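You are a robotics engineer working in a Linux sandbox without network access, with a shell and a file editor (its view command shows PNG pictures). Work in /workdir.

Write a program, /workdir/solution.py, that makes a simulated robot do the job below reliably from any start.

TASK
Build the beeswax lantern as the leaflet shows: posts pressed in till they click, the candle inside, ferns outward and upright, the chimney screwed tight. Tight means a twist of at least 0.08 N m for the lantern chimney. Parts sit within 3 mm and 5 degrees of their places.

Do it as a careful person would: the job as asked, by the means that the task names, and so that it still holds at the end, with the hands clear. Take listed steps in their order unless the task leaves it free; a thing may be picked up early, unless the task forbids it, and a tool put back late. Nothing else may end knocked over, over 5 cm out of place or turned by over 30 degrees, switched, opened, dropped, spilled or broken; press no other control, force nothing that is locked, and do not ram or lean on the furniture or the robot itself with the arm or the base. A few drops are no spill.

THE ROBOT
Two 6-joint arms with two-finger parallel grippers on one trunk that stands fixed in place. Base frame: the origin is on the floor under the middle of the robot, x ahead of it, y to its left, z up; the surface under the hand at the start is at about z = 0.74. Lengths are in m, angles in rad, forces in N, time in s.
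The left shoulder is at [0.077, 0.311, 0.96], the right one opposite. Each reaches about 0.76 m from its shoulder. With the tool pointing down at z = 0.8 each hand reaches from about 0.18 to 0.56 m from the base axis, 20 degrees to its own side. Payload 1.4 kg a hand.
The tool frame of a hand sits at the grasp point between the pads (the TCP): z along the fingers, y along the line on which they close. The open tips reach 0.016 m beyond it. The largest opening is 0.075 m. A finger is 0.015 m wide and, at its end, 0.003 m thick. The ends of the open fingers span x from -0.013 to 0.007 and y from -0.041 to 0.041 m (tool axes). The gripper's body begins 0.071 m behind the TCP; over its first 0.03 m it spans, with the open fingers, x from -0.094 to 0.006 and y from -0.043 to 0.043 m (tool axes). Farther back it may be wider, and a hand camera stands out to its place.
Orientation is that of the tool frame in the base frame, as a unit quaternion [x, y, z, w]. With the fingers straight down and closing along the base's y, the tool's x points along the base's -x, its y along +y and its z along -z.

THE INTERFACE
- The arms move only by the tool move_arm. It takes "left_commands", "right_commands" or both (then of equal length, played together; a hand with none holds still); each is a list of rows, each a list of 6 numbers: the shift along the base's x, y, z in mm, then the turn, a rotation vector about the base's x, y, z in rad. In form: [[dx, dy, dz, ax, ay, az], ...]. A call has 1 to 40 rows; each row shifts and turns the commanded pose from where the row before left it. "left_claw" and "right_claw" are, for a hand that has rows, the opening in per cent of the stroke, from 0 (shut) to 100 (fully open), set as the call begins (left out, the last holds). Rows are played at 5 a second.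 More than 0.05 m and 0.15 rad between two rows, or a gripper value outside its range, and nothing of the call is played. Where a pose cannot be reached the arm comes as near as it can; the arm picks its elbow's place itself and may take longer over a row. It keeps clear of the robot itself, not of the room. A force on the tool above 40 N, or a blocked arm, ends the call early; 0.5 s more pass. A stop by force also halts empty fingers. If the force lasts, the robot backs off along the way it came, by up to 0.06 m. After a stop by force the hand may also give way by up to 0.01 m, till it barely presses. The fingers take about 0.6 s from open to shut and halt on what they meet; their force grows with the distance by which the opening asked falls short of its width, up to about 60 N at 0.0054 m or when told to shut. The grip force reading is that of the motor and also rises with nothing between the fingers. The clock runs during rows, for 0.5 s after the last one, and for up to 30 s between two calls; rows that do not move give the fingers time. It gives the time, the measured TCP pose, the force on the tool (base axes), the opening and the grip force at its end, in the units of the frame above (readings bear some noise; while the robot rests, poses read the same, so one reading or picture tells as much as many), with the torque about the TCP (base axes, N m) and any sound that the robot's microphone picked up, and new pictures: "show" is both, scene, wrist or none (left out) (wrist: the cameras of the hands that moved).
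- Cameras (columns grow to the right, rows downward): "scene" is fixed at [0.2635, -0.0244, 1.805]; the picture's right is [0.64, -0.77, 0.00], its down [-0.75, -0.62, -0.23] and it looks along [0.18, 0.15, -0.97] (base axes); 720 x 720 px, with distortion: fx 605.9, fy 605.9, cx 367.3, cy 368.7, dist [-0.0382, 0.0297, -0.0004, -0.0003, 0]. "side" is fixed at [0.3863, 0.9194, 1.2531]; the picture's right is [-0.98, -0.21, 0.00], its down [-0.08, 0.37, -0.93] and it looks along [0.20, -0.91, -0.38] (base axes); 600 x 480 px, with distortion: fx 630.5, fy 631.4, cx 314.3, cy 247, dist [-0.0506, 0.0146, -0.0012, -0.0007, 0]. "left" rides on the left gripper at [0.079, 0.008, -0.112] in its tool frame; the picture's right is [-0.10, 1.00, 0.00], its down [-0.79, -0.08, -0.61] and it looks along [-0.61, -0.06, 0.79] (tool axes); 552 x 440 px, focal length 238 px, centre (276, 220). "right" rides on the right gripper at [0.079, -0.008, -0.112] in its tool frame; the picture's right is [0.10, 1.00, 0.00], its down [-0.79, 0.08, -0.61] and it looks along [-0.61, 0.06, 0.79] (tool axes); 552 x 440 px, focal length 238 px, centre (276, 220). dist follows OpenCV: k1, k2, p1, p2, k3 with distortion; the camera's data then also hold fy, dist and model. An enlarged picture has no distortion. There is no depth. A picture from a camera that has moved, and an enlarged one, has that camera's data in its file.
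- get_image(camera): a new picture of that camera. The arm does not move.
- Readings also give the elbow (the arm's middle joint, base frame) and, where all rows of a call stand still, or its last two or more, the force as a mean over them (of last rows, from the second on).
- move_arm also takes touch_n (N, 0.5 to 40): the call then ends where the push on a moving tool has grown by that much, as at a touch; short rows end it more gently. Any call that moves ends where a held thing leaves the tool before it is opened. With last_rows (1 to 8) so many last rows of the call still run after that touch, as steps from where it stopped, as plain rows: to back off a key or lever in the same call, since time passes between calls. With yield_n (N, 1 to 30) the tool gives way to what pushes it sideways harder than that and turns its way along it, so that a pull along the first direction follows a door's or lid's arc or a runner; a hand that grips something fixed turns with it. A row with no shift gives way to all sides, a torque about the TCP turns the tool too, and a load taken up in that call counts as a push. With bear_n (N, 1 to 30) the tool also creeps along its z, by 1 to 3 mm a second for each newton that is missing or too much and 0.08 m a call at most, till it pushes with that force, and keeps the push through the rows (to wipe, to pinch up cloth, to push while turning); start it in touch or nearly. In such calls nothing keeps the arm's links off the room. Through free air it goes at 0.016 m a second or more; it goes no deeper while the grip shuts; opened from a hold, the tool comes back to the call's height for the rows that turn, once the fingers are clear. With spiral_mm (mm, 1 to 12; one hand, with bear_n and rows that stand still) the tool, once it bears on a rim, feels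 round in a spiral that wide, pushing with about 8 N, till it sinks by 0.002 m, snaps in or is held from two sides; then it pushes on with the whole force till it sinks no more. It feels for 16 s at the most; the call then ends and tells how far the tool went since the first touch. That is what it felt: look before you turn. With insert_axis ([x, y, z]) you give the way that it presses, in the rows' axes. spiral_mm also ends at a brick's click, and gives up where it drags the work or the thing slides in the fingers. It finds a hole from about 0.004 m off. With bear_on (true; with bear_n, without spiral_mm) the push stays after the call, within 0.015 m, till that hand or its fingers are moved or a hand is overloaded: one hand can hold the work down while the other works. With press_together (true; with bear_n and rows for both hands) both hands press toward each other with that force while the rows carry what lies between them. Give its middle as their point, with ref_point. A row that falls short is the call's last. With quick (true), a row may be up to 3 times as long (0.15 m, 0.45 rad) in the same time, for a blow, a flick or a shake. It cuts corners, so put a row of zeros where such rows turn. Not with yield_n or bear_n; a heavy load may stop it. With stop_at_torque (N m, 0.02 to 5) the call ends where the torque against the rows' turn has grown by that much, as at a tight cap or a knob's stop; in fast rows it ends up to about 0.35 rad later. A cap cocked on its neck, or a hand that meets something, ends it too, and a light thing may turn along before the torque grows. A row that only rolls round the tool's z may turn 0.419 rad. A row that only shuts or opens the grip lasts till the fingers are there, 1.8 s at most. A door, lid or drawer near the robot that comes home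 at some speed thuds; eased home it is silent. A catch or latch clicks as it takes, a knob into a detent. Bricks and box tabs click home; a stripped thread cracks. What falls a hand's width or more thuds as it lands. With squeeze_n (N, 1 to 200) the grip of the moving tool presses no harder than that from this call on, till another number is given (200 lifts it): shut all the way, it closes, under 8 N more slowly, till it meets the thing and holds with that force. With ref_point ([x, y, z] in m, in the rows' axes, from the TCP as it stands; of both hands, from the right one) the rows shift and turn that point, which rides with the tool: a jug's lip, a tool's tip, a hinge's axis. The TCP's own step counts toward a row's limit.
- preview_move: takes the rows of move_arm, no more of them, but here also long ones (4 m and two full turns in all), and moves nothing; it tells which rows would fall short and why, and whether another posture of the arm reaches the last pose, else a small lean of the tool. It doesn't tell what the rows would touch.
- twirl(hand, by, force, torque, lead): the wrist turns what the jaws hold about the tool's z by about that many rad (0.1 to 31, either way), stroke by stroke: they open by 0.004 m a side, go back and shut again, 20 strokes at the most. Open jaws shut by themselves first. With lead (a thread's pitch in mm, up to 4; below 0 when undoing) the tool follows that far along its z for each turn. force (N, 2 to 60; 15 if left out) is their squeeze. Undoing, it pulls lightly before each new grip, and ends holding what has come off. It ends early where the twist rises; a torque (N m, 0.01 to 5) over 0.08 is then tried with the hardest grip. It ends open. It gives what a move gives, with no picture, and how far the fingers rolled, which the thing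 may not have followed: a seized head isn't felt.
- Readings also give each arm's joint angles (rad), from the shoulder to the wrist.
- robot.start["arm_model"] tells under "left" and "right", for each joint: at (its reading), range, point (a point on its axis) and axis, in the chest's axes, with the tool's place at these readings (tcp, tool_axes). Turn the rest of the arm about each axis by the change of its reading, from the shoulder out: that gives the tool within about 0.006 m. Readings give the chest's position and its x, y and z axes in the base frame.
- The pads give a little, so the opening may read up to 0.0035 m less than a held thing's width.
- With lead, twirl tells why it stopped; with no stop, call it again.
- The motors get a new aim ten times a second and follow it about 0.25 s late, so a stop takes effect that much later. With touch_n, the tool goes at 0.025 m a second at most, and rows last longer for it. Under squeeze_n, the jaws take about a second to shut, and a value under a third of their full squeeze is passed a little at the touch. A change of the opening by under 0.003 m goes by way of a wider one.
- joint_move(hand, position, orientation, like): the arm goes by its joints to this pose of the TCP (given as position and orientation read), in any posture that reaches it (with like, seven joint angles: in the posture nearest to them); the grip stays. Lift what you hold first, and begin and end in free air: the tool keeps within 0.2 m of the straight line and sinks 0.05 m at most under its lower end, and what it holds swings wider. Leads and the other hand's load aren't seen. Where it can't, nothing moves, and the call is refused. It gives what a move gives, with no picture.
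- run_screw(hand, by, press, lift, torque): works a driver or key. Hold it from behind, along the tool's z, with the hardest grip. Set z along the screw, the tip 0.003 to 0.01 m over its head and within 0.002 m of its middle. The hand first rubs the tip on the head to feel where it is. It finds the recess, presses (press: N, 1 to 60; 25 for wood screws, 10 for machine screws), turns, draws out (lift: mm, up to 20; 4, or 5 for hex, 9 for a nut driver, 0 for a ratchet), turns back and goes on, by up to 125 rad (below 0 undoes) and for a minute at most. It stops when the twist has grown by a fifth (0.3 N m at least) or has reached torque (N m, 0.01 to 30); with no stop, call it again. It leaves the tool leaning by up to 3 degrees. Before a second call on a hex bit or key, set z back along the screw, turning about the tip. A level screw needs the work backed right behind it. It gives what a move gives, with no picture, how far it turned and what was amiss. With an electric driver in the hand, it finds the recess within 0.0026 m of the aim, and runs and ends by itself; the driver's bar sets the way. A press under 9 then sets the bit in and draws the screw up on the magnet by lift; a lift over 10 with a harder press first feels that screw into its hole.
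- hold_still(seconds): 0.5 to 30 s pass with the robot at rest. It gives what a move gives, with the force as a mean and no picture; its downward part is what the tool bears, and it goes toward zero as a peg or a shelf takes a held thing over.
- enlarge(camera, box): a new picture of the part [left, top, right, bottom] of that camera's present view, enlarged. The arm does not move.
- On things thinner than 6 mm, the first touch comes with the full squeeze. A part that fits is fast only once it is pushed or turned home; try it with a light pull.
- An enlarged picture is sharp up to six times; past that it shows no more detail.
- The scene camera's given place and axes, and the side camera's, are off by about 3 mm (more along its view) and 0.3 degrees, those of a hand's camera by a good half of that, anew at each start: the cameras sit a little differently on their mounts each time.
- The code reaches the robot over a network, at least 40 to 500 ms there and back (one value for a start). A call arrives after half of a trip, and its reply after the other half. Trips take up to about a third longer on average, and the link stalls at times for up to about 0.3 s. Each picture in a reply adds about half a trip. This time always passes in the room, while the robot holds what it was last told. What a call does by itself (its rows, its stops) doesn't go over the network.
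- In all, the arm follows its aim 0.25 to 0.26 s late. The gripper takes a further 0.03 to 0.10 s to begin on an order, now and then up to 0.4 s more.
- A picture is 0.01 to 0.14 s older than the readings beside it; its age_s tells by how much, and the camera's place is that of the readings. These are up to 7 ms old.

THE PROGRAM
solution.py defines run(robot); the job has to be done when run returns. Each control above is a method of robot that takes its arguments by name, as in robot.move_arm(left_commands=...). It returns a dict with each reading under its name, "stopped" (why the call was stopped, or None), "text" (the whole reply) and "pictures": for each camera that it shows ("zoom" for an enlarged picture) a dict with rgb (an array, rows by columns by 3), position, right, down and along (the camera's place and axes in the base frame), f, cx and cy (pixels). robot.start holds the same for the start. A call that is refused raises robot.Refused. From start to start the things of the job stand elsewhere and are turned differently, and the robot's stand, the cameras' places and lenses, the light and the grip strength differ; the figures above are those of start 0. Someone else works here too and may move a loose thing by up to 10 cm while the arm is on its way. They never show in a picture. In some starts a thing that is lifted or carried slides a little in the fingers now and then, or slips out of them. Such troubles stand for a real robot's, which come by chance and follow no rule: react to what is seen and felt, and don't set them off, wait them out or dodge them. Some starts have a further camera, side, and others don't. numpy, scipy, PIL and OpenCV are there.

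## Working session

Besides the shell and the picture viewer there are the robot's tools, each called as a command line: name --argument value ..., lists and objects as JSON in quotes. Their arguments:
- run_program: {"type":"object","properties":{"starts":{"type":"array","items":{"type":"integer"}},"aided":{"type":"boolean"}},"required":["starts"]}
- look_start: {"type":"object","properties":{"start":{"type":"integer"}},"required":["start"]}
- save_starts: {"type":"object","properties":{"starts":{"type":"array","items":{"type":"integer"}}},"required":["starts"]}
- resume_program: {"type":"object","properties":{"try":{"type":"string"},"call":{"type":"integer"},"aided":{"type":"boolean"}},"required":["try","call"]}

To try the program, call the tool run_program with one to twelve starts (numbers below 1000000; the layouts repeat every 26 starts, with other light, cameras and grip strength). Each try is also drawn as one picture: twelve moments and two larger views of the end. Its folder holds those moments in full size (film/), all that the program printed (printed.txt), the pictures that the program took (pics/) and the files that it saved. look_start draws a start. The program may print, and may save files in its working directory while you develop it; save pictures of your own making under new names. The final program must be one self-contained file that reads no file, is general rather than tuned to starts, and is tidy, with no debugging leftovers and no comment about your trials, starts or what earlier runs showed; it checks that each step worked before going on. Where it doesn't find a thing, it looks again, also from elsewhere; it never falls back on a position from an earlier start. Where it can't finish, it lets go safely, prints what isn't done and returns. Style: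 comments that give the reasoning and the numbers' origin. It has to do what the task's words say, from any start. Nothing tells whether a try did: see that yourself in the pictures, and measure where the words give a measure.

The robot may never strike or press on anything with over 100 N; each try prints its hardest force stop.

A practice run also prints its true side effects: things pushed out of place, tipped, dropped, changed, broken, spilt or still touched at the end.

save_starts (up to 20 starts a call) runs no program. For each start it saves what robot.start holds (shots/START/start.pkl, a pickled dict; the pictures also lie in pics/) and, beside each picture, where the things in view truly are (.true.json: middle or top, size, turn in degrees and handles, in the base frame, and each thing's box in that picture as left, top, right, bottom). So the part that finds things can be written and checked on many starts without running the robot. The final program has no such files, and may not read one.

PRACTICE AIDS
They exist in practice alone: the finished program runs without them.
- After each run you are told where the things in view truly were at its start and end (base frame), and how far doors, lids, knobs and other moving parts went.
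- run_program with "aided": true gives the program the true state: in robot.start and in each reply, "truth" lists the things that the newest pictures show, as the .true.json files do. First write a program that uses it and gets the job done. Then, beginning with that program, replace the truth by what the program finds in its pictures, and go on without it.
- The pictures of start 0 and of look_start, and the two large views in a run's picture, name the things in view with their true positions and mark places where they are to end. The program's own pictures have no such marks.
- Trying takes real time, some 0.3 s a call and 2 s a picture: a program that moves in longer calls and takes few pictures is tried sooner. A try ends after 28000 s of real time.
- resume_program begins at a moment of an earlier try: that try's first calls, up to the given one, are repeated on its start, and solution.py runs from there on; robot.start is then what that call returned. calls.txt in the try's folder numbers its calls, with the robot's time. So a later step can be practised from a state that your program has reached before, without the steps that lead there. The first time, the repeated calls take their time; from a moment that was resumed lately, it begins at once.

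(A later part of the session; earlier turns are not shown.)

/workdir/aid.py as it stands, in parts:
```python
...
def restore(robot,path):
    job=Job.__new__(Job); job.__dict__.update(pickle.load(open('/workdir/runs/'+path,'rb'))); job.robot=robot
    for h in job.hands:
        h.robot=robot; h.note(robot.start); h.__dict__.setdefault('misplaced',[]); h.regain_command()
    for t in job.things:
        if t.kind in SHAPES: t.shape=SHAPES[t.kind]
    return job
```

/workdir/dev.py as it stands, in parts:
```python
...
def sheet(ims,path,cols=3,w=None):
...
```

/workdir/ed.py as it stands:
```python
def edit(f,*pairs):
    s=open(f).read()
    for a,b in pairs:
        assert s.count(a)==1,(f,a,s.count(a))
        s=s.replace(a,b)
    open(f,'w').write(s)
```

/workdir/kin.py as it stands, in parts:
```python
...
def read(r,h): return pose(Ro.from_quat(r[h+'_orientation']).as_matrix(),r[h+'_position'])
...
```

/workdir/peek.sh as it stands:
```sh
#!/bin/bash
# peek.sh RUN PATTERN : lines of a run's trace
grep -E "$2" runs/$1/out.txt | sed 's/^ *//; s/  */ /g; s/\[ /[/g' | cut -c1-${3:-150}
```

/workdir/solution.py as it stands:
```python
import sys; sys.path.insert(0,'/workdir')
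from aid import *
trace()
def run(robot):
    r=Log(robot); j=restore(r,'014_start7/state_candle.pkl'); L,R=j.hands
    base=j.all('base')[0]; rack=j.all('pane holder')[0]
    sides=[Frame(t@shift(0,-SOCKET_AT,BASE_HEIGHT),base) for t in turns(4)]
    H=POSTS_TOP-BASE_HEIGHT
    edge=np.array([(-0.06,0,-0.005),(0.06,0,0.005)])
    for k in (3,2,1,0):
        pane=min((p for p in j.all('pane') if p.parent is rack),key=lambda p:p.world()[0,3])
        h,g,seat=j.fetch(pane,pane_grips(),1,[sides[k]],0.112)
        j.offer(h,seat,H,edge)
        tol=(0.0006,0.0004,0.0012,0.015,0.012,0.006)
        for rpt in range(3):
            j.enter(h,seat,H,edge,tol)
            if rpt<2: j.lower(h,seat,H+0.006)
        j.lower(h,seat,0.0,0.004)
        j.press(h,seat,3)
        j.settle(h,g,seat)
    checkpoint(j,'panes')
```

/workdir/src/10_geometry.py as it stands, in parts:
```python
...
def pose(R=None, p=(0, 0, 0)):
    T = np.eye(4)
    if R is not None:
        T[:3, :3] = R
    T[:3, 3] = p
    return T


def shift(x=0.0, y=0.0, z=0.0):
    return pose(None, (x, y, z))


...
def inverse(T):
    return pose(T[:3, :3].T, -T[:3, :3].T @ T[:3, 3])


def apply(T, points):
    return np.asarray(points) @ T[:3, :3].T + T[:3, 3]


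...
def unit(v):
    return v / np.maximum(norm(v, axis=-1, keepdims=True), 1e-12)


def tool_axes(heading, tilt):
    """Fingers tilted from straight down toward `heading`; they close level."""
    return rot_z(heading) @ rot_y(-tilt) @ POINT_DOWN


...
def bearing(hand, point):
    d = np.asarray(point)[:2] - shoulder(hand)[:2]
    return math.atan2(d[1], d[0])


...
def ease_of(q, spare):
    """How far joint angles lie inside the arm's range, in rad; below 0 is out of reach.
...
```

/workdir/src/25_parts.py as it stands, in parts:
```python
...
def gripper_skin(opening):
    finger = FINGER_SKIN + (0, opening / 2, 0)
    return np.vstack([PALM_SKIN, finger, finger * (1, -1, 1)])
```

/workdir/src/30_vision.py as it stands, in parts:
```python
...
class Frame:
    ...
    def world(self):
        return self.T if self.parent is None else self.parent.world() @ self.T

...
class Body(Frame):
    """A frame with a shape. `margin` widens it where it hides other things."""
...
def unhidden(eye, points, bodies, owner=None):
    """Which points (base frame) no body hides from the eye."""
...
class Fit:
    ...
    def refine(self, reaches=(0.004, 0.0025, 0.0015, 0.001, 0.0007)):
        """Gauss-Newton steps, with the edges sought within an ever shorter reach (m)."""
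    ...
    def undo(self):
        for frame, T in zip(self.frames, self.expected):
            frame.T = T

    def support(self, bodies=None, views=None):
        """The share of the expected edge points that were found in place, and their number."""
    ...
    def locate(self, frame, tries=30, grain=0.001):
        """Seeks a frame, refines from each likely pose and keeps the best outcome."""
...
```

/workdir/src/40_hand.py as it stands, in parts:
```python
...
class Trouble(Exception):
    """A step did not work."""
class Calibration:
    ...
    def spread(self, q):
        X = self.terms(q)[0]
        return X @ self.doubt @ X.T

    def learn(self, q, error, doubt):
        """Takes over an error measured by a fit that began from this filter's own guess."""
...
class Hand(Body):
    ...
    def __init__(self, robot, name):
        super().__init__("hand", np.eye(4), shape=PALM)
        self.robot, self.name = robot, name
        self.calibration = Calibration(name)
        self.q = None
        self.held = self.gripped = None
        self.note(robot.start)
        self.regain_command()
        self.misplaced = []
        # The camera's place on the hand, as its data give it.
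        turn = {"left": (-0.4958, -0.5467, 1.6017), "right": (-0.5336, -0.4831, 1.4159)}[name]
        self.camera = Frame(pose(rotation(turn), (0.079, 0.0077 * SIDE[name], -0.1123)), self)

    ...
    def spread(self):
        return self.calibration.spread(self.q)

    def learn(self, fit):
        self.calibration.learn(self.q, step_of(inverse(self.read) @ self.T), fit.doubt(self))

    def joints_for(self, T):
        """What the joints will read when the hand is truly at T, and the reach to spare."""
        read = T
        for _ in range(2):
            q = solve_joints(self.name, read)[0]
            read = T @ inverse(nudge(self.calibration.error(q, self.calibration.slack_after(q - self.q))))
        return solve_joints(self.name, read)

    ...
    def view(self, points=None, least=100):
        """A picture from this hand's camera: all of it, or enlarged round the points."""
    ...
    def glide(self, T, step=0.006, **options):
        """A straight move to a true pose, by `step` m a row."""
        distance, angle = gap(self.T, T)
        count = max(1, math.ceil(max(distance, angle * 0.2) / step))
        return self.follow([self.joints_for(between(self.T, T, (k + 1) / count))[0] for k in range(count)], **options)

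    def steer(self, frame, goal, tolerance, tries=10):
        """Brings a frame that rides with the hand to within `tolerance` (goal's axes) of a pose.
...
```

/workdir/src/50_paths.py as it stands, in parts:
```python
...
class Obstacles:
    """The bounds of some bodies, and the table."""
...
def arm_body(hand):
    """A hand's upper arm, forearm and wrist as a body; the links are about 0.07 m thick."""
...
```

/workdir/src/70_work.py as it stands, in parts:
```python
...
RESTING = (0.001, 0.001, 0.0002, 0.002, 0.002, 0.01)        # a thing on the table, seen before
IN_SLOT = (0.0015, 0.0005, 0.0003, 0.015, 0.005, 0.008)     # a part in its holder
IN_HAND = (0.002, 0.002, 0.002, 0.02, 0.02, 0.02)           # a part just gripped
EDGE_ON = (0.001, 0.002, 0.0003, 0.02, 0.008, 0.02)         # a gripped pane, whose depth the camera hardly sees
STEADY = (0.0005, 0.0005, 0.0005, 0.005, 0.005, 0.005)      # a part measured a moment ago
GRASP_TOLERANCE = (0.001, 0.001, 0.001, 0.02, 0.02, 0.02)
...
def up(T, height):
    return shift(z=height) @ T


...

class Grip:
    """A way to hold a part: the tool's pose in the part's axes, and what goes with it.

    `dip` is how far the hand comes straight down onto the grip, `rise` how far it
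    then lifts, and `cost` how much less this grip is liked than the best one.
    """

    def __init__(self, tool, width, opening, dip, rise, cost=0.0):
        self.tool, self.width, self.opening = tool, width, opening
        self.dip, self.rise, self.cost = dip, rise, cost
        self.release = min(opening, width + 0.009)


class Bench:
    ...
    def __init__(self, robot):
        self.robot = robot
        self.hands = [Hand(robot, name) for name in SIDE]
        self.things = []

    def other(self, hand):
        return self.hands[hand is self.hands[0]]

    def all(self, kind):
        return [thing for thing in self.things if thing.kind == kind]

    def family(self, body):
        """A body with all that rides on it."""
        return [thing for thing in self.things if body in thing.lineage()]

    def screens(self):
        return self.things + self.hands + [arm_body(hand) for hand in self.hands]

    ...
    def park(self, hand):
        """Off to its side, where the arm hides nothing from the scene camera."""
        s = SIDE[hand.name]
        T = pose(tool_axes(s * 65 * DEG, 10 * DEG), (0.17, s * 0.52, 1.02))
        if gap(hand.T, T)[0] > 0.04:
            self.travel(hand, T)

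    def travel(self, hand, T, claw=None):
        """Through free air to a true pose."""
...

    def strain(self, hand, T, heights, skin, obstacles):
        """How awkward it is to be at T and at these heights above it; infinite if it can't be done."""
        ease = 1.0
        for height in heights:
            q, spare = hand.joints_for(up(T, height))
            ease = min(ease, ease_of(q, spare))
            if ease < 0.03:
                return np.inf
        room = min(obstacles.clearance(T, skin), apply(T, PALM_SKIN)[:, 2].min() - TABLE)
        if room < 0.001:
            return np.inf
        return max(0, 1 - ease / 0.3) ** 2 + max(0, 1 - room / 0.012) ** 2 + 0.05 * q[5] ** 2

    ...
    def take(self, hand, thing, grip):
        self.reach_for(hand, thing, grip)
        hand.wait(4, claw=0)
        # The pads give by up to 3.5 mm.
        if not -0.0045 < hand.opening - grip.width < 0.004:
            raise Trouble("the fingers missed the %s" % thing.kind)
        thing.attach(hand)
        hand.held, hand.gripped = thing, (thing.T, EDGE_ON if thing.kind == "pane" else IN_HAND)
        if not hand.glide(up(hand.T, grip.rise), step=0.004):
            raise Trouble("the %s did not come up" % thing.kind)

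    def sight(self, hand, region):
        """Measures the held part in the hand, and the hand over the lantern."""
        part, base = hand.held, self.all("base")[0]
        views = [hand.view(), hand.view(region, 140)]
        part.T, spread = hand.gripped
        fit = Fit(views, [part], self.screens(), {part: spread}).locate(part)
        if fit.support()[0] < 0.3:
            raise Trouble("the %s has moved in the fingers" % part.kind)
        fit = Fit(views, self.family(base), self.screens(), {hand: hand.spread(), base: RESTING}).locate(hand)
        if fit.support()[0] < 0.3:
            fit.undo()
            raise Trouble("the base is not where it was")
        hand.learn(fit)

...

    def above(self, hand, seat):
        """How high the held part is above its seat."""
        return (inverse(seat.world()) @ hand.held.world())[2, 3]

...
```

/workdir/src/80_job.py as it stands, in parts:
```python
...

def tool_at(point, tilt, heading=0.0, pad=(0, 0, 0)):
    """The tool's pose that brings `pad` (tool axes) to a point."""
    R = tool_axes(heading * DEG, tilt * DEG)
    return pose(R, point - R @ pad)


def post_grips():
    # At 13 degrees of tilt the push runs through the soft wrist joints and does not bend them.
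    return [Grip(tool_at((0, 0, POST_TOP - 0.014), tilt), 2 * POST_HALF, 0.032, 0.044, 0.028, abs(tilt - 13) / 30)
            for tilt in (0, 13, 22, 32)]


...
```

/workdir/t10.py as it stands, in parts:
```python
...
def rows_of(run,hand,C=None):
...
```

```bash
cd /workdir && ./peek.sh 018_start7 "steer|enter|locate|CHECK|TROUB" 130 | awk '{printf "%s%s", $0, (NR%2?" || ":"\n")}' | head -44;  cat > t11.py <<'EOF'
from t10 import *
f=lambda v:' '.join('%4d'%round(x*1000) for x in v)
for n,k,a0,a1,q0,q1,r in rows_of('runs/018_start7','right'):
  if 14<n<46: print(n,k,'| new lead',f(a1-q0),'| moved',f(q1-q0),'| lead after',f(a1-q1),r['right_wrist_force'])
EOF
python t11.py
```

```text
fit 1 locate pane holder 0.73/112 pane 0.88/715 | hand [2.5, -1.1, -2.3, 6.2, 2.7, -0.7] pane holder [-0.9, -0.2, -0.0, -0.7, 0.1, || fit 2 locate pane holder 0.76/102 pane 0.85/663 | hand [-0.2, -0.1, 0.0, 0.6, 0.7, -1.0] pane holder [0.2, -0.1, -0.0, -0.4, 0.4, 
steer True 1 [-0.8 -0.3 0.6 3.5 -2.2 -1.2] || steer True 2 [0.7 0.7 0.9 -3.8 -4.3 -0.8]
fit 3 locate pane 0.83/153 | pane [-0.9, 1.2, -0.0, 2.3, 2.5, 2.4] || fit 4 locate base 0.67/91 candle 0.94/136 post 0.78/396 | hand [1.4, 2.1, 0.6, -2.8, 0.9, 3.0] base [0.6, 0.5, 0.0, -0.2, -0.4, -0
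> enter(right,.,0.11,.,(0.0006,0.0004,0.0012,0.015,0.012,0.006)) #18 || fit 5 locate pane 0.83/157 | pane [0.1, 1.2, -0.1, 1.8, 1.0, 2.7]
fit 6 locate base 0.72/95 candle 0.94/136 post 0.79/413 | hand [0.3, 0.0, 0.0, -0.3, 0.3, 0.1] base [0.0, 0.3, 0.0, 0.0, -0.2, -0. || steer True 6 [0.5 0.4 0.4 5.3 3.9 -0.9]
steer False 1 [0.5 0. 4.5 12. 2.6 0.9] || steer False 6 [1.7 -0.3 -0.9 1.9 -13. 3.1]
steer False 1 [0.6 0.2 4.6 8. 1.6 -2.7] || steer False 6 [0.7 0.8 -1.7 4.9 5.1 -2.7]
steer False 1 [0.2 -0.2 5.2 4.5 9.2 -0.9] || steer False 6 [1.1 -0.3 -1. 1.6 9.5 3.9]
steer False 1 [1. 0.1 4.1 5.8 10.8 -3.7] || steer True 1 [-0.2 0.1 -2.1 4.9 11.3 2. ]
fit 7 locate pane 0.85/153 | pane [-0.7, 1.2, -0.0, 1.9, 2.7, 1.1] || fit 8 locate base 0.70/91 candle 0.97/136 post 0.77/427 | hand [0.2, 0.1, 0.3, -1.0, -0.5, 0.5] base [0.2, 0.0, 0.0, -0.3, -0.4, -
steer True 2 [0.1 0.2 0.6 -1.7 -3. 4. ] || steer False 1 [-0.1 -0.2 5.2 3.9 -3.9 3. ]
steer False 6 [0.8 -0.7 -1.3 -1.2 -13.1 3.2] || steer False 1 [1.9 -0.1 5.7 1.4 -10.3 1.6]
steer True 2 [0.1 -0.4 -0.9 -3.5 -5.6 0.6] || steer False 1 [1. -0.8 5.1 -0.6 3.8 4.3]
steer False 6 [0.7 0.5 -1. -7.2 6.1 -1.4] || steer False 1 [0.4 -0.3 5.1 -6.1 6.4 -1.5]
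steer True 1 [0.1 -0. -2.2 -4.7 1.4 5.7] || fit 9 locate pane 0.83/156 | pane [-0.5, 1.2, -0.1, 1.9, 4.1, 1.6]
fit 10 locate base 0.69/91 candle 0.95/136 post 0.78/439 | hand [0.1, 0.0, 0.1, -0.0, 0.5, 0.2] base [0.0, 0.2, 0.0, 0.2, 0.0, 1.0 || steer False 6 [1. 0.8 -0.1 -6.8 7.7 3.5]
steer False 1 [1. 0.5 4.7 -2.5 7. 1.7] || steer False 6 [0.6 -0.4 -1.2 -11.2 -1.9 -0.3]
steer False 1 [0.6 -0.2 5.1 -4.4 5. -4.9] || steer True 2 [0. 0.3 -1.1 -6.1 0.2 1.1]
steer False 1 [-0.1 0.5 4.8 -3. 0.1 1. ] || steer False 6 [1.6 -0.6 -0.7 -9.3 9.8 -7. ]
steer False 1 [1.6 0.1 4.5 0.5 8.5 3.3] || steer True 1 [-0.3 -0.4 -1.4 -3.3 8.7 -4.2]
fit 11 locate pane 0.84/160 | pane [1.2, 1.2, -0.1, 0.0, 1.8, 2.0] || fit 12 locate base 0.71/91 candle 0.97/136 post 0.80/425 | hand [0.3, 0.1, 0.1, -0.4, 0.2, -0.0] base [0.2, 0.4, 0.0, -0.2, 0.0, -
steer False 6 [2.7 -0.6 -1.5 -6.1 -6.8 1.5] || steer False 1 [1.4 -0.3 5.3 -2.7 -2.5 -2.6]
steer False 6 [1.1 0.5 -1.5 -2.1 4.6 2.4] || steer False 1 [0.7 0.6 4.6 2.2 12.9 4. ]
steer False 6 [1.2 0. -1.1 -3.8 -6.9 1.3] || steer False 1 [0.5 0.2 5.3 -0.2 0.6 2.3]
steer True 2 [0.5 -0. -1.1 -2.9 0.9 0.5] || steer False 1 [0.4 -0.3 5.6 -1.8 0.9 3.3]
steer True 1 [0.3 0.4 -2. -6. -2.1 -1.2] || fit 13 locate pane 0.82/160 | pane [1.1, 1.2, -0.1, 0.5, 1.8, 2.1]
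fit 14 locate base 0.69/92 candle 0.96/136 post 0.80/433 | hand [0.2, 0.1, 0.1, -0.4, -0.5, 0.1] base [0.1, 0.3, 0.0, -0.5, -0.1,  || steer False 6 [1. 0.5 -1.3 -11.2 1.8 -2.7]
steer False 1 [0.6 0.5 4.8 -9.1 2.5 -2.8] || steer False 6 [4.3 -0.7 -1.2 -17.9 -7.9 4.1]
steer False 1 [4.2 -0.9 5.4 -16.9 -8. -1.6] || steer False 6 [1.2 0.5 -1.2 -15.4 -12.5 3. ]
steer False 1 [1.1 -0.4 4.4 -10.2 15.5 -3.1] || steer False 6 [0.9 0.4 -1. -16. 2.8 -3.2]
steer False 1 [0.8 1.1 4.7 -8.3 8.8 2.6] || steer True 1 [0.9 0.8 -2.1 -10.2 9.1 2.6]
fit 15 locate pane 0.84/154 | pane [-0.9, 1.2, 0.0, 2.8, 2.7, 0.2] || fit 16 locate base 0.71/91 candle 0.97/136 post 0.79/424 | hand [0.4, 0.2, 0.1, 0.2, 1.2, 0.2] base [0.2, 0.5, 0.0, 0.2, 0.3, 0.2]
steer False 6 [1.1 -1. -0.5 -13.7 -5.8 6.4] || steer False 1 [1.2 -0.7 5.4 -9.8 -6.4 6.3]
steer False 6 [0.6 -0.4 -0.5 -11.5 -8.4 5.4] || steer False 1 [1.5 -0.1 5.2 -8.4 -4.1 0. ]
steer False 6 [0.1 -0.4 -1.4 -12.5 -2.9 9.6] || steer False 1 [0.1 -0.8 5.3 -13.2 -3.3 2.1]
steer False 6 [1.7 -0.4 -1.5 -13.6 3. 1.2] || steer False 1 [1.2 -0. 4.5 -9.2 14. 0.2]
steer True 3 [0.9 -0.5 -1.5 -14.5 -8.9 2.7] || fit 17 locate pane 0.82/158 | pane [-0.0, 1.1, -0.1, 0.7, 3.1, 1.7]
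fit 18 locate base 0.67/88 candle 0.96/136 post 0.77/421 | hand [-0.4, -0.0, 0.3, -0.4, -0.1, 0.4] base [-0.1, -0.7, 0.0, 0.6, -0. || steer False 6 [0.2 -1.2 -1.2 -19.3 -8.4 0.1]
steer False 1 [0. -1.1 6.3 -19.1 -7. 0.4] || steer False 6 [0.5 0.2 -0.7 -26.5 2.7 -1.6]
steer False 1 [0.5 0.2 4.6 -21.6 1.9 -1.6] || !! TROUBLE the pane does not go in
15 40 | new lead 1109   96 -653  414  689 3187 | moved 1107  108 -659  415  684 3186 | lead after    2  -12    6   -1    5    1 [-0.4, -1.3, -1.4]
18 4 | new lead  -12  -30   94  -75   -9  -10 | moved   -7  -12   85  -70   -3   -6 | lead after   -5  -18    9   -5   -6   -4 [2.5, 2.7, 0.5]
21 2 | new lead   -3   -9    4   -2   12   12 | moved    0   -4    7   -5    1    6 | lead after   -3   -5   -3    3   11    6 [0.5, 2.6, 0.9]
22 2 | new lead   -1   -3   -1    1   18    3 | moved    0    2    0    2    0    3 | lead after   -1   -5   -1   -1   18    0 [-1.3, 0.1, -0.9]
23 2 | new lead   -1   -3    0   -7   25   -9 | moved    2    0    2   -2    2   -3 | lead after   -3   -3   -2   -5   23   -6 [-0.7, 0.2, 0.3]
24 2 | new lead   -1   -1   -1   -3   28    9 | moved    0    0   -2    2    2    7 | lead after   -1   -1    1   -5   26    2 [-0.7, -0.6, -0.9]
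25 2 | new lead   -1   -1    0   -8   30  -13 | moved    0    0    2   -2    0   -9 | lead after   -1   -1   -2   -6   30   -4 [-0.5, 0.7, 0.7]
26 2 | new lead    0    0    0   -9   33   -2 | moved    1    0   -2    0    2    0 | lead after   -1    0    2   -9   31   -2 [-1.4, -0.1, -1.5]
27 2 | new lead   -1   30    0  -15   16   -1 | moved    0   10   -2   -2   -2   -2 | lead after   -1   20    2  -13   18    1 [-0.3, 0.4, 3.2]
28 2 | new lead    0  -17    1   -6    9   -7 | moved   -1   -1    0   -1    0   -2 | lead after    1  -16    1   -5    9   -5 [1.8, 1.8, 1.3]
29 2 | new lead  -10  -21    0   -2  -13  -11 | moved   -7   -4    0   -2  -12   -5 | lead after   -3  -17    0    0   -1   -6 [1.6, 1.0, -0.6]
30 2 | new lead   -8   -9    0    0   -1  -11 | moved   -4   -2    2    0   -6   -2 | lead after   -4   -7   -2    0    5   -9 [0.3, 2.9, 0.4]
31 2 | new lead   -2   -3   -1    0   12   -4 | moved    0    0    2   -2    0   -1 | lead after   -2   -3   -3    2   12   -3 [1.6, 1.8, -0.3]
32 2 | new lead   -1   -2   -1    1   19   -2 | moved    2   -3    8   -5    2    0 | lead after   -3    1   -9    6   17   -2 [-1.6, -2.0, -0.8]
33 2 | new lead   -2  -16   -4    3   24   -1 | moved   -2   -2   -1    0    0    0 | lead after    0  -14   -3    3   24   -1 [1.7, 2.1, -0.3]
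34 2 | new lead   12   27   -2    1   43   18 | moved   12    5    1    2   16   14 | lead after    0   22   -3   -1   27    4 [-0.5, -0.7, 1.1]
35 2 | new lead    0  -17   -1    0   14   -8 | moved    0   -1    0    1   -2   -2 | lead after    0  -16   -1   -1   16   -6 [1.3, 2.4, -0.2]
36 2 | new lead    0  -23   -1   -1   18   -3 | moved    2   -6    0    0    2    0 | lead after   -2  -17   -1   -1   16   -3 [1.6, 1.8, -0.6]
37 2 | new lead   -1   -8   -1    0   20   -1 | moved   -2   -1    7   -5    0    0 | lead after    1   -7   -8    5   20   -1 [0.3, 0.3, -0.7]
38 2 | new lead    0  -15   -3    2   25   -1 | moved    2   -2    0    0    2    0 | lead after   -2  -13   -3    2   23   -1 [-0.2, -0.9, -1.3]
39 2 | new lead   -1   -6   -2    1   25    7 | moved    0    2    0    0    0    5 | lead after   -1   -8   -2    1   25    2 [0.0, 0.3, -1.2]
40 2 | new lead    0   -4    0    0   28    1 | moved    0    0    2    0    1   -2 | lead after    0   -4   -2    0   27    3 [0.3, 1.3, -0.1]
41 2 | new lead    0   25   -2   -9   29    2 | moved    2    3   -2   -2    4    0 | lead after   -2   22    0   -7   25    2 [-1.9, 0.8, 2.5]
42 2 | new lead   -1  -16    0   -4   12   -9 | moved    0   -2    0    0    0   -3 | lead after   -1  -14    0   -4   12   -6 [0.6, 1.1, 0.5]
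43 2 | new lead   -1   -7    0   -2    6   -7 | moved    0    0    2    0   -2    0 | lead after   -1   -7   -2   -2    8   -7 [0.2, 0.9, -0.4]
44 2 | new lead    0  -16   -1   -1    4   -3 | moved    0   -1    0   -1    0    0 | lead after    0  -15   -1    0    4   -3 [0.7, 1.4, -1.1]
45 2 | new lead    0  -18   -1    0    2   -2 | moved    0    0    0    1    0    0 | lead after    0  -18   -1   -1    2   -2 [0.7, 1.7, -0.3]
```

```bash
cd /workdir && python - <<'EOF'
import cv2
from dev import sheet
a=cv2.imread('runs/018_start7/fit009.jpg'); b=cv2.imread('runs/018_start7/fit010.jpg')
sheet([a[:,883:],b[:,883:]],'v/a.jpg',2)
EOF
```

```text
(no output)
```

View /workdir/v/a.jpg

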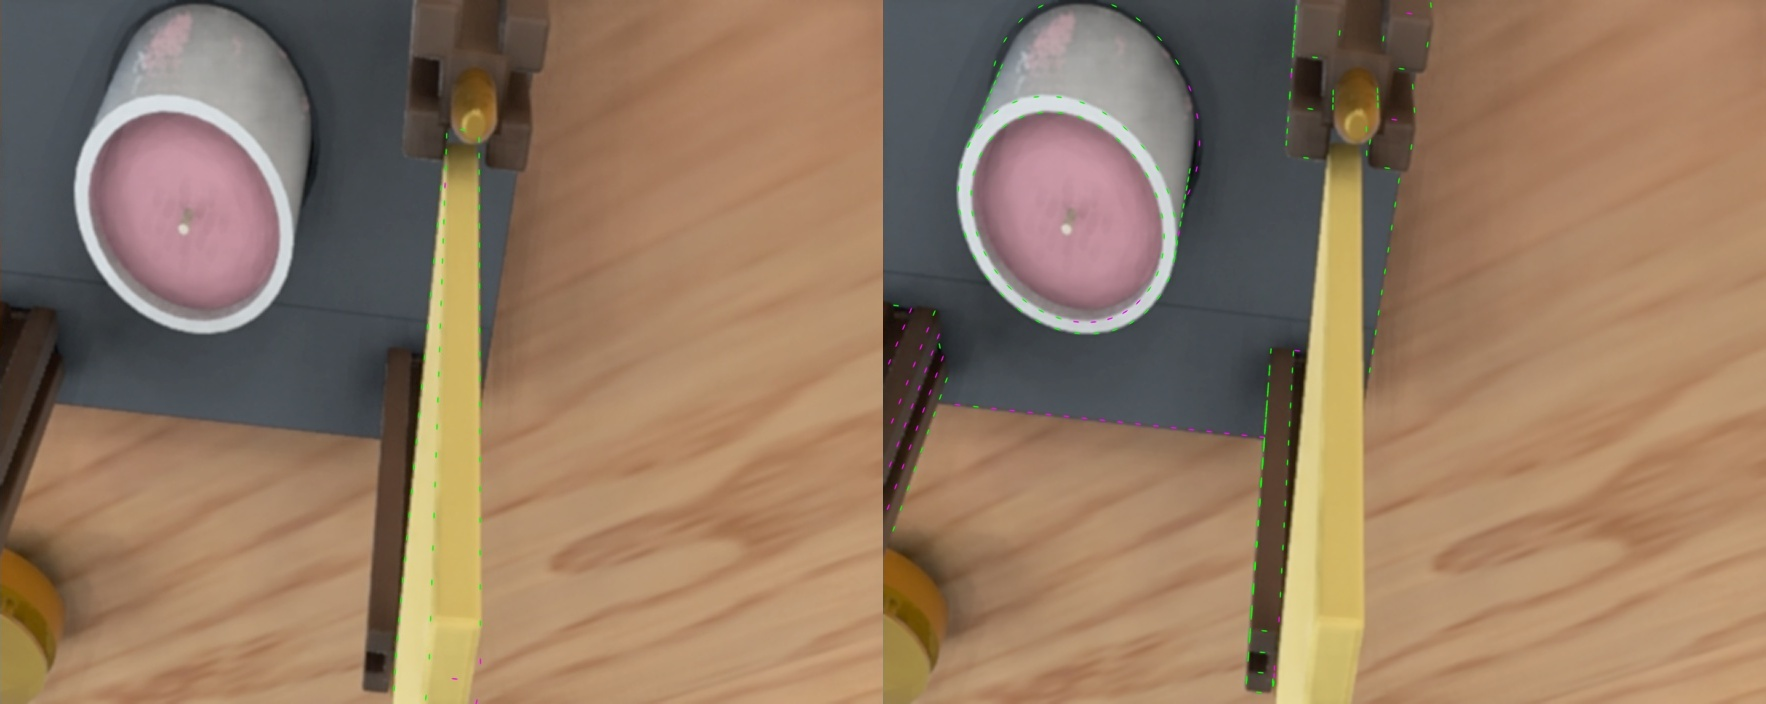

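```bash
cd /workdir && python - <<'EOF'
import cv2
from dev import sheet
I=[cv2.imread('runs/%s_start7/fit%03d.jpg'%k) for k in(('018',3),('018',5),('017',3),('017',5))]
sheet([i[:420,300:600] for i in I]+[cv2.resize(i[:,1150:1550],None,fx=.6,fy=.6) for i in I],'v/a.jpg',4)
EOF
./peek.sh 018_start7 "#" | head -20
```

```text
> fetch(pane,.,1,.,0.112) #2
> choose(pane,.,.,.,0.112) #2
> take(right,pane,grip(tilt 20)) #2
> reach_for(right,pane,grip(tilt 20)) #2
> travel(right,[415 -381 909]) #2
#3 r claw 0.020 [414.3 -382.3 909.4] lag [2 -12 -6 2 10 10] F [1.4 -0.7 0.4] w 0.0196 0.1 
> look(right,pane) #3
#6 r [413. -368. 875.4] lag [-3 -13 -2 4 11 0] F [0.2 -0.7 -0.3] w 0.0196 0.0 
> look(right,pane) #6
#10 r [413.9 -368.7 845.8] lag [0 -10 -7 8 -3 2] F [0.2 0.2 0.9] w 0.0196 0.0 
#13 r claw 0.000 [414.7 -368.1 846.1] lag [1 -1 4 -2 9 2] F [-1. -0.3 0. ] w 0.0037 59.4 
#14 r [413.9 -368.3 876.2] lag [2 13 9 -6 -2 -1] F [-0.7 0.5 -1.8] w 0.0037 58.7 
> offer(right,.,0.11,.) #14
> travel(right,[331 7 998]) #14
#15 r [330. 6.6 997.5] lag [-2 12 -6 1 -5 -1] F [-0.4 -1.3 -1.4] w 0.0038 59.0 
> sight(right,.) #15
#18 r [330.7 8.3 980.1] lag [5 18 -9 5 6 4] F [2.5 2.7 0.5] w 0.0038 59.1 
> enter(right,.,0.11,.,(0.0006,0.0004,0.0012,0.015,0.012,0.006)) #18
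> sight(right,.) #18
> sight(right,.) #49
```

View /workdir/v/a.jpg

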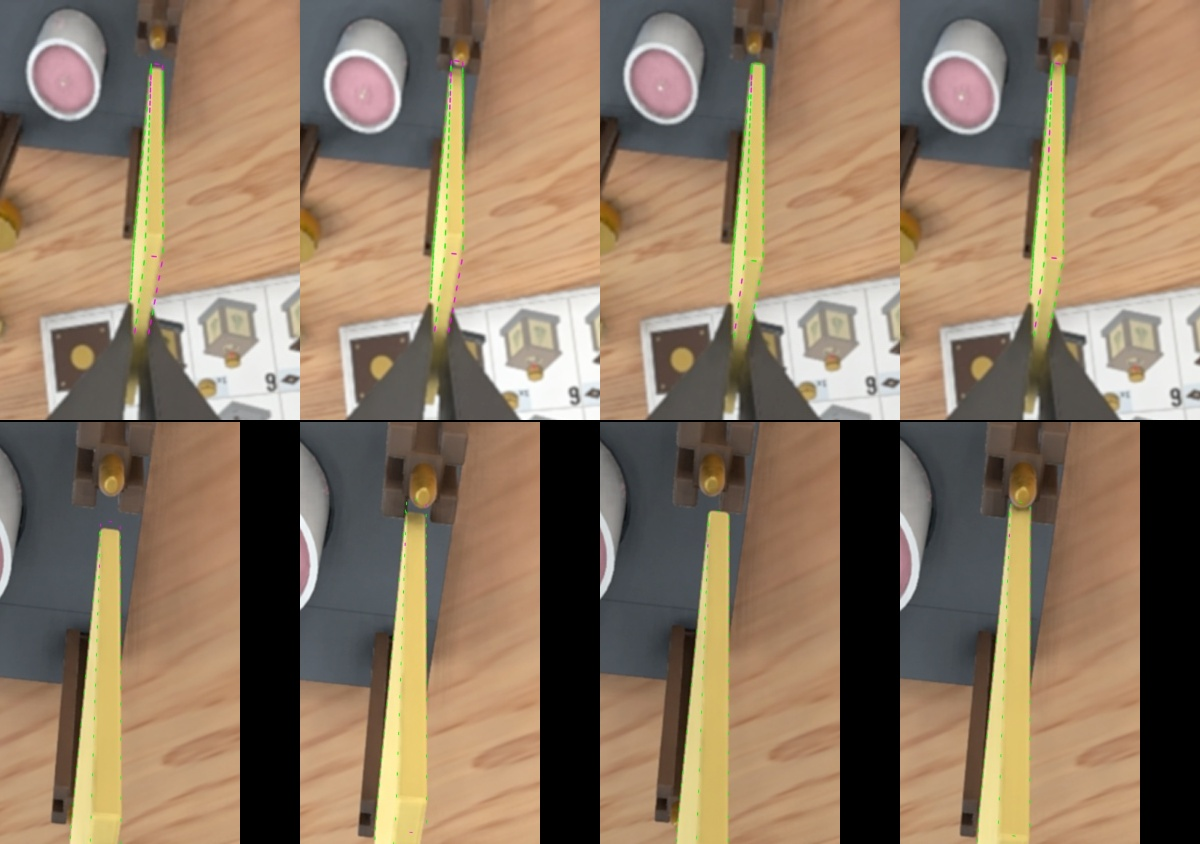

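```bash
cd /workdir && python - <<'EOF'
from ed import edit
import re
s=open('src/70_work.py').read()
a=s.index('    def sight(self'); b=s.index('    def above(self')
new='''    def post_lookout(self, hand, seat, height):
        """Sets the free hand where its camera sees the held part's face (its y side) and the seat's mouth."""
        lookout, mouth = self.other(hand), up(seat.world(), height)
        lowered = Body("hand", seat.world() @ inverse(hand.held.T), shape=hand.shape)
        obstacles = Obstacles(self.things + [hand, arm_body(hand), lowered])
        points = apply(hand.held.world(), hand.held.shape.points[::4])
        skin, best = gripper_skin(FULL_OPENING), (np.inf,)
        for heading, tilt in itertools.product(np.arange(-90, 91, 15) * DEG, (30, 45, 60)):
            # Beyond the fingertips, a little toward the camera's side, the view is free.
            T = tool_at(mouth[:3, 3], tilt, (bearing(lookout.name, mouth[:3, 3]) + heading) / DEG, (0.015, 0, 0.13))
            cost = self.strain(lookout, T, (0,), skin, obstacles, spare=0.025)
            if cost < best[0]:
                eye = (T @ lookout.camera.T)[:3, 3]
                facing = abs(unit(eye - mouth[:3, 3]) @ mouth[:3, 1])
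                cost += 3 * (1 - unhidden(eye, points, self.things + [hand], hand.held).mean()) + 8 * max(0, 0.75 - facing) ** 2
                best = min(best, (cost, T), key=lambda option: option[0])
        if len(best) > 1:
            self.travel(lookout, best[1], claw=FULL_OPENING)
            self.lookout = lookout

    def sight(self, hand, region):
        """Measures the held part in the hand, and the hand over the lantern."""
        part, base = hand.held, self.all("base")[0]
        eyes = [eye for eye in (self.lookout, hand) if eye]
        views = {eye: [eye.view(), eye.view(region, 140)] for eye in eyes}
        everything = sum(views.values(), [])
        joint = Fit(everything, self.family(base) + [part], self.screens(),
                    {part: IN_HAND, base: RESTING, **{eye: eye.spread() for eye in eyes}})
        for eye in eyes:
            fit = Fit(views[eye], self.family(base), self.screens(), {eye: eye.spread(), base: RESTING}).locate(eye)
            if fit.support()[0] < 0.3:
                joint.undo()
                raise Trouble("the base is not where it was")
        if Fit(everything, [part], self.screens(), {part: IN_HAND}).locate(part).support()[0] < 0.3:
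            joint.undo()
            raise Trouble("the %s has moved in the fingers" % part.kind)
        joint.refine((0.001, 0.0007))
        for eye in eyes:
            eye.learn(joint)

    def offer(self, hand, seat, height, region, watched=False):
        """Carries the held part to just above the height at which it enters its seat."""
        part = hand.held
        self.travel(hand, up(seat.world(), height + 0.028) @ inverse(part.T))
        if watched:
            self.post_lookout(hand, seat, height)
        self.sight(hand, apply(up(seat.world(), height + 0.014), region))
        hand.glide(up(seat.world(), height + 0.012) @ inverse(part.T))

    def enter(self, hand, seat, height, region, tolerance):
        """Pecks with the held part till it sinks into its seat, whose mouth is `height` up.

        The joints land up to a millimetre off at random, so the first pecks all aim
        at the measured place; later ones feel round it.
        """
        part, rim = hand.held, 0.0
        around = [(0, 0)] * 4 + [(2, 0), (-2, 0), (0, 1.5), (0, -1.5), (0, 0), (0, 0), (3.5, 0), (-3.5, 0), (0, 2.5), (0, -2.5)]
        for attempt, offset in enumerate(around + around[2:]):
            def aim(z):
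                return up(seat.world(), height + z) @ shift(*np.multiply(offset, tolerance[:2]))

            if attempt % 4 == 0:
                hand.steer(part, aim(0.005), np.multiply(tolerance, 2), tries=4)
                self.sight(hand, apply(aim(0), region))
            hand.steer(part, aim(rim + 0.002), tolerance, tries=6)
            hand.steer(part, aim(-0.005), tolerance, tries=1)
            rim = self.above(hand, seat) - height
            if rim < -0.0025:
                return
            rim = np.clip(rim, 0, 0.003)
        raise Trouble("the %s does not go in" % part.kind)

'''
open('src/70_work.py','w').write(s[:a]+new+s[b:])
edit('src/70_work.py',
("hand.held, hand.gripped = thing, (thing.T, EDGE_ON if thing.kind == \"pane\" else IN_HAND)","hand.held = thing"),
("EDGE_ON = (0.001, 0.002, 0.0003, 0.02, 0.008, 0.02)         # a gripped pane, whose depth the camera hardly sees\n",""),
("IN_HAND = (0.002, 0.002, 0.002, 0.02, 0.02, 0.02)           # a part just gripped","IN_HAND = (0.003, 0.003, 0.003, 0.03, 0.03, 0.02)           # a gripped part, which may have slid"),
("def strain(self, hand, T, heights, skin, obstacles):","def strain(self, hand, T, heights, skin, obstacles, spare=0.0):"),
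("""            q, spare = hand.joints_for(up(T, height))
            ease = min(ease, ease_of(q, spare))
""","""            q, reach = hand.joints_for(up(T, height))
            ease = min(ease, ease_of(q, reach))
"""),
("apply(T, PALM_SKIN)[:, 2].min() - TABLE)","apply(T, PALM_SKIN)[:, 2].min() - TABLE) - spare"),
("        self.things = []\n","        self.things = []\n        self.lookout = None\n"),
("""        s = SIDE[hand.name]
        T = pose(tool_axes(s * 65""","""        s, self.lookout = SIDE[hand.name], None
        T = pose(tool_axes(s * 65"""),
("class Grip:",'''def tool_at(point, tilt, heading=0.0, pad=(0, 0, 0)):
    """The tool's pose that brings `pad` (tool axes) to a point; angles in degrees."""
    R = tool_axes(heading * DEG, tilt * DEG)
    return pose(R, point - R @ pad)


class Grip:'''))
s=open('src/80_job.py').read(); a=s.index('def tool_at'); b=s.index('def post_grips'); open('src/80_job.py','w').write(s[:a]+s[b:])
edit('src/40_hand.py',("self.held = self.gripped = None","self.held = None"))
edit('aid.py',("job.robot=robot\n","job.robot=robot; job.__dict__.setdefault('lookout',None)\n"),
 ("""    return job
""","""    return job
"""))
edit('solution.py',("j.offer(h,seat,H,edge)","j.offer(h,seat,H,edge,True)"),("edge=np.array([(-0.06,0,-0.005),(0.06,0,0.005)])","edge=np.array([(-0.06,0,-0.01),(0.06,0,-0.01),(-0.05,0,0.03),(0.05,0,0.03)])"))
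EOF
```

```text
(no output)
```

resume_program --try "014_start7" --call 240

```text
start 7: the program crashed; ended at 716 s after 273 calls; force stops 0; side effects: ln pane1 is still touched; picture: runs/019_start7/film.png
truly, at the start (base frame, m): lantern base middle [0.407, -0.05, 0.753], turned -140.0 degrees; votive candle middle [0.489, -0.485, 0.765], turned 82.0 degrees; beeswax pane middle [0.415, -0.369, 0.8], turned -92.0 degrees; beeswax pane middle [0.455, -0.37, 0.8], turned -92.0 degrees; beeswax pane middle [0.495, -0.372, 0.8], turned -92.0 degrees; beeswax pane middle [0.535, -0.374, 0.8], turned -92.0 degrees; lantern roof middle [0.585, 0.275, 0.755], turned -83.0 degrees; lantern post middle [0.386, 0.283, 0.814], turned -105.0 degrees; lantern post middle [0.374, 0.237, 0.814], turned -105.0 degrees; lantern post middle [0.361, 0.19, 0.814], turned -105.0 degrees; lantern post middle [0.349, 0.144, 0.814], turned -105.0 degrees; lantern chimney middle [0.394, -0.198, 0.762], turned 166.0 degrees; post holder middle [0.367, 0.213, 0.75], turned -105.0 degrees; pane holder middle [0.475, -0.371, 0.753], turned -92.0 degrees; roof rest middle [0.515, 0.231, 0.746], turned -58.0 degrees; leaflet middle [0.686, -0.08, 0.873], turned -99.0 degrees
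truly, at the end (base frame, m): lantern base middle [0.305, -0.038, 0.753], turned -121.0 degrees; votive candle middle [0.304, -0.038, 0.785], turned 148.0 degrees; beeswax pane middle [0.332, 0.007, 0.82], turned 149.0 degrees; beeswax pane middle [0.346, -0.064, 0.93], turned 57.0 degrees; beeswax pane middle [0.495, -0.372, 0.8], turned -92.0 degrees; beeswax pane middle [0.535, -0.374, 0.8], turned -92.0 degrees; lantern roof middle [0.585, 0.275, 0.755], turned -83.0 degrees; lantern post middle [0.288, 0.034, 0.82], turned -122.0 degrees; lantern post middle [0.234, -0.055, 0.82], turned -122.0 degrees; lantern post middle [0.376, -0.021, 0.82], turned -122.0 degrees; lantern post middle [0.322, -0.109, 0.82], turned -123.0 degrees; lantern chimney middle [0.394, -0.198, 0.762], turned 166.0 degrees; post holder middle [0.365, 0.214, 0.75], turned -105.0 degrees; leaflet middle [0.686, -0.08, 0.873], turned -99.0 degrees; pane holder middle [0.475, -0.371, 0.753], turned -92.0 degrees; roof rest middle [0.515, 0.231, 0.746], turned -58.0 degrees
Traceback (most recent call last):
  File "solution.py", line 16, in run
    j.enter(h,seat,H,edge,tol)
    ~~~~~~~^^^^^^^^^^^^^^^^^^^
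  File "/workdir/aid.py", line 60, in g
    r=f(s,*a,**k)
  File "/workdir/src/70_work.py", line 238, in enter
    raise Trouble("the %s does not go in" % part.kind)
lib.Trouble: the pane does not go in
```

```bash
cd /workdir && ./peek.sh 019_start7 "steer|enter|locate|refine|CHECK|TROUB|travel" 230 | cut -c1-200 | head -64
```

```text
> travel(right,[415 -381 909]) #2
fit 1 locate pane holder 0.76/115 pane 0.87/712 | hand [2.2, -1.5, -2.0, 6.4, 2.2, -1.2] pane holder [-0.7, -0.3, -0.0, -0.7, 0.1, -1.3] pane [-0.1, -0.1, -0.1, 2.0, -2.0, 2.3]
fit 2 locate pane holder 0.75/103 pane 0.85/664 | hand [0.1, 0.0, -0.1, 0.8, 1.1, -0.5] pane holder [-0.2, 0.0, -0.0, -0.5, 0.5, -1.6] pane [0.0, -0.0, -0.1, 0.2, -1.0, -0.2]
steer True 1 [-0.4 0.2 0.6 0.3 -3.8 -3.4]
> travel(right,[331 7 1003]) #12
> travel(left,[335 112 954]) #13
fit 3 locate base 0.94/56 candle 0.67/54 post 0.78/657 | hand [-0.8, -1.4, 0.1, -2.1, -3.1, 2.9] base [-0.5, 0.3, 0.0, -1.2, 0.2, -7.6]
fit 4 locate base 0.73/92 candle 0.85/136 post 0.83/469 | hand [1.7, 2.6, 0.2, -2.4, 1.6, 3.9] base [0.7, 0.7, 0.0, -0.2, -0.2, 3.4]
fit 5 locate pane 0.69/314 | pane [0.8, 1.0, 0.6, -25.4, 0.3, -1.3]
fit 6 refine base 0.80/149 candle 0.83/190 post 0.80/1120 pane 0.68/314 | pane [0.6, 1.0, 0.8, -25.4, -0.9, -1.3] base [0.0, 0.9, 0.0, -1.5, 0.0, -6.1] hand [-1.1, -1.2, 0.7, -3.3, -3.2, 2.0] hand [1.
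> enter(right,.,0.11,.,(0.0006,0.0004,0.0012,0.015,0.012,0.006)) #19
steer True 2 [-1.1 -0.3 -0.2 13. -1.7 -2.7]
fit 7 locate base 0.96/56 candle 0.70/76 post 0.78/614 | 
fit 8 locate base 0.81/128 candle 0.72/136 post 0.75/387 | hand [-0.4, 0.0, -0.1, -0.9, 0.2, 0.3] base [0.2, -0.4, -0.0, 0.4, -0.7, 1.4]
fit 9 locate pane 0.84/316 | pane [-0.4, -0.0, 0.1, 24.7, 0.6, -4.4]
fit 10 refine base 0.83/184 candle 0.76/213 post 0.79/979 pane 0.83/315 | pane [0.1, -0.0, 0.0, 25.1, 0.3, -2.7] base [-0.1, -0.2, -0.0, -0.0, -0.6, 1.0] hand [0.2, -0.4, -0.1, -0.5, -0.5, -0.5] hand 
steer False 6 [0.3 0.2 -0.7 21.9 -6.9 -2.8]
steer False 1 [0.1 -0.1 -1.2 24.1 -7.1 -2.7]
> enter(right,.,0.11,.,(0.0006,0.0004,0.0012,0.015,0.012,0.006)) #33
steer True 2 [-0.1 -0.2 0.1 5. 0.8 1.7]
fit 11 locate base 0.93/56 candle 0.68/76 post 0.78/615 | base [-0.2, 0.2, 0.2, -0.1, -0.2, 0.7]
fit 12 locate base 0.73/104 candle 0.88/136 post 0.81/441 | base [0.4, -0.0, 0.0, 0.1, 0.2, -0.0]
fit 13 locate pane 0.69/317 | pane [-0.3, 0.0, -0.2, -25.0, -2.3, 2.4]
fit 14 refine base 0.78/168 candle 0.84/212 post 0.79/1049 pane 0.68/318 | pane [-0.1, 0.0, -0.0, -24.9, -3.8, 2.3] base [-0.0, 0.2, 0.2, -0.3, -0.2, 0.9] hand [0.1, 0.4, 0.1, -0.2, -1.1, 0.6]
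steer False 6 [0.6 1. 0.7 -18.6 -3.7 -2.8]
steer False 1 [0.6 1.2 4.8 -9.7 -5.1 -2.9]
steer True 5 [0.5 0.4 -0.4 -13.5 9.2 -5.5]
steer False 1 [0.2 -1. 0.6 -6.8 8.3 -3.6]
> enter(right,.,0.11,.,(0.0006,0.0004,0.0012,0.015,0.012,0.006)) #53
steer True 2 [-0.1 0.1 0.3 1.7 -1.1 2.7]
fit 15 locate base 0.95/56 candle 0.70/76 post 0.78/617 | base [-0.3, 0.0, 0.1, 0.2, -0.3, 0.5]
fit 16 locate base 0.75/124 candle 0.85/136 post 0.79/359 | hand [-0.1, 0.2, -0.1, -0.9, 0.3, 0.3] base [0.4, -0.1, -0.0, 0.2, -0.3, -0.1]
fit 17 locate pane 0.85/315 | pane [-0.0, 0.0, 0.0, 24.8, 2.3, -4.0]
fit 18 refine base 0.82/178 candle 0.82/212 post 0.78/976 pane 0.84/315 | pane [0.2, 0.0, 0.0, 24.7, 1.5, -4.0] base [-0.1, 0.0, 0.0, 0.2, -0.1, 0.6] hand [-0.2, 0.2, -0.1, -1.7, -0.4, 1.1]
steer False 6 [-0.3 -0.6 0.4 28.9 0.3 1.5]
steer False 1 [-0.3 -0. -2.8 28.4 0.4 1.7]
> travel(left,[170 520 1020]) #71
> travel(right,[455 -357 910]) #72
fit 19 locate pane holder 0.77/134 pane 0.78/574 | hand [1.1, -0.4, -1.1, -1.5, 4.8, 0.4] pane holder [0.6, 0.3, -0.0, -0.6, -1.0, 0.1] pane [-0.0, -0.0, 0.0, 4.5, -2.0, -0.5]
fit 20 locate pane holder 0.81/127 pane 0.78/551 | hand [0.2, 0.2, -0.0, -0.2, 2.3, -0.2] pane holder [0.3, -0.2, 0.0, -0.1, -1.1, -1.3] pane [0.1, -0.2, -0.0, -4.9, -0.3, -1.8]
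> travel(right,[346 -70 1004]) #81
> travel(left,[245 -53 954]) #82
fit 21 locate base 0.00/0 candle 0.91/16 post 0.75/360 pane 0.67/43 | hand [-0.6, 0.1, 0.1, -0.9, 1.0, 1.5] base [0.2, -0.1, -0.0, 0.6, -0.1, 1.1]
fit 22 locate base 0.73/156 candle 0.78/136 post 0.86/502 pane 0.80/64 | hand [-0.3, -0.4, 0.2, 0.7, 1.0, -0.7] base [0.2, -0.3, 0.0, 0.1, 0.6, -5.2]
fit 23 locate pane 0.68/318 | pane [1.1, -0.4, -5.0, 18.7, -10.6, -4.1]
fit 24 refine base 0.77/156 candle 0.72/151 post 0.82/859 pane 0.73/433 | pane [0.7, -0.3, -5.0, 24.7, -11.4, -3.6] base [0.3, -0.3, -0.0, 0.6, 0.5, -1.6] hand [-0.4, 0.1, -0.3, 0.5, 0.6, 3.1] hand [-
> enter(right,.,0.11,.,(0.0006,0.0004,0.0012,0.015,0.012,0.006)) #89
steer True 3 [-0. -0.5 -0.1 -2.4 6. -0.7]
fit 25 locate base 0.00/0 candle 0.87/15 post 0.77/380 pane 0.67/42 | 
fit 26 locate base 0.75/151 candle 0.74/136 post 0.83/385 pane 0.76/72 | hand [-0.1, 0.1, -0.2, -0.4, -0.5, 0.0] base [0.1, 0.2, -0.0, 0.0, -0.3, -0.9]
fit 27 locate pane 0.60/317 | pane [1.2, -3.4, -0.8, -7.7, -4.1, 31.8]
fit 28 refine base 0.75/151 candle 0.74/151 post 0.75/795 pane 0.63/439 | pane [1.1, -3.4, -0.9, -4.6, -3.2, 29.5] base [0.1, 0.1, -0.0, 0.6, 0.1, -0.1] hand [-0.1, -0.1, 0.2, 0.1, 0.8, 0.1] hand [-0.
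steer False 6 [2.1 -0.4 2.7 4.9 1.5 2.2]
steer False 1 [1.6 -0.8 9.8 -0.4 -8.3 1.9]
steer True 2 [0.4 -0.2 0.1 1.2 -5.7 -0.1]
steer False 1 [1. -0.4 9.8 -1.1 -13.3 -1.1]
steer True 4 [0.6 -0.3 0.3 0.1 -10.6 -3.5]
steer False 1 [0.6 -0.3 9.6 -1.1 -14.4 -3.5]
steer False 6 [0.3 -0.3 0.5 -2.1 -16.2 -3.6]
steer False 1 [0.9 -0.6 9.8 -1.9 -13. -4.4]
fit 29 locate base 0.00/0 candle 0.86/14 post 0.77/376 pane 0.76/43 | hand [-0.1, -0.0, -0.2, 0.1, -0.3, -0.1] base [-0.3, 0.2, -0.2, -1.1, -0.1, 0.9]
fit 30 locate base 0.75/147 candle 0.79/136 post 0.66/408 pane 0.76/78 | hand [-0.2, -0.1, -0.2, -0.1, -1.0, -0.1] base [0.3, -0.2, -0.0, 0.1, -0.3, -2.6]
fit 31 locate pane 0.63/321 | pane [1.0, -0.5, -5.5, -0.0, -5.1, -9.2]
fit 32 refine base 0.75/147 candle 0.81/150 post 0.72/768 pane 0.68/443 | pane [0.4, -0.1, -5.4, 3.0, -4.6, -4.6] base [-0.1, 0.2, -0.2, -0.8, -0.1, -0.3] hand [-0.1, -0.1, -0.2, 0.7, 0.1, 0.5] hand [
```

```bash
cd /workdir && python - <<'EOF'
import cv2
from dev import sheet
I=[cv2.imread('runs/019_start7/fit%03d.jpg'%k) for k in(23,27,31)]
out=[]
for i in I: out+= [i[:560,170:730],cv2.resize(i[:704,883:1587],(560,560)),i[704:1264,170:730]]
sheet(out,'v/a.jpg',3)
EOF
```

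```text
(no output)
```

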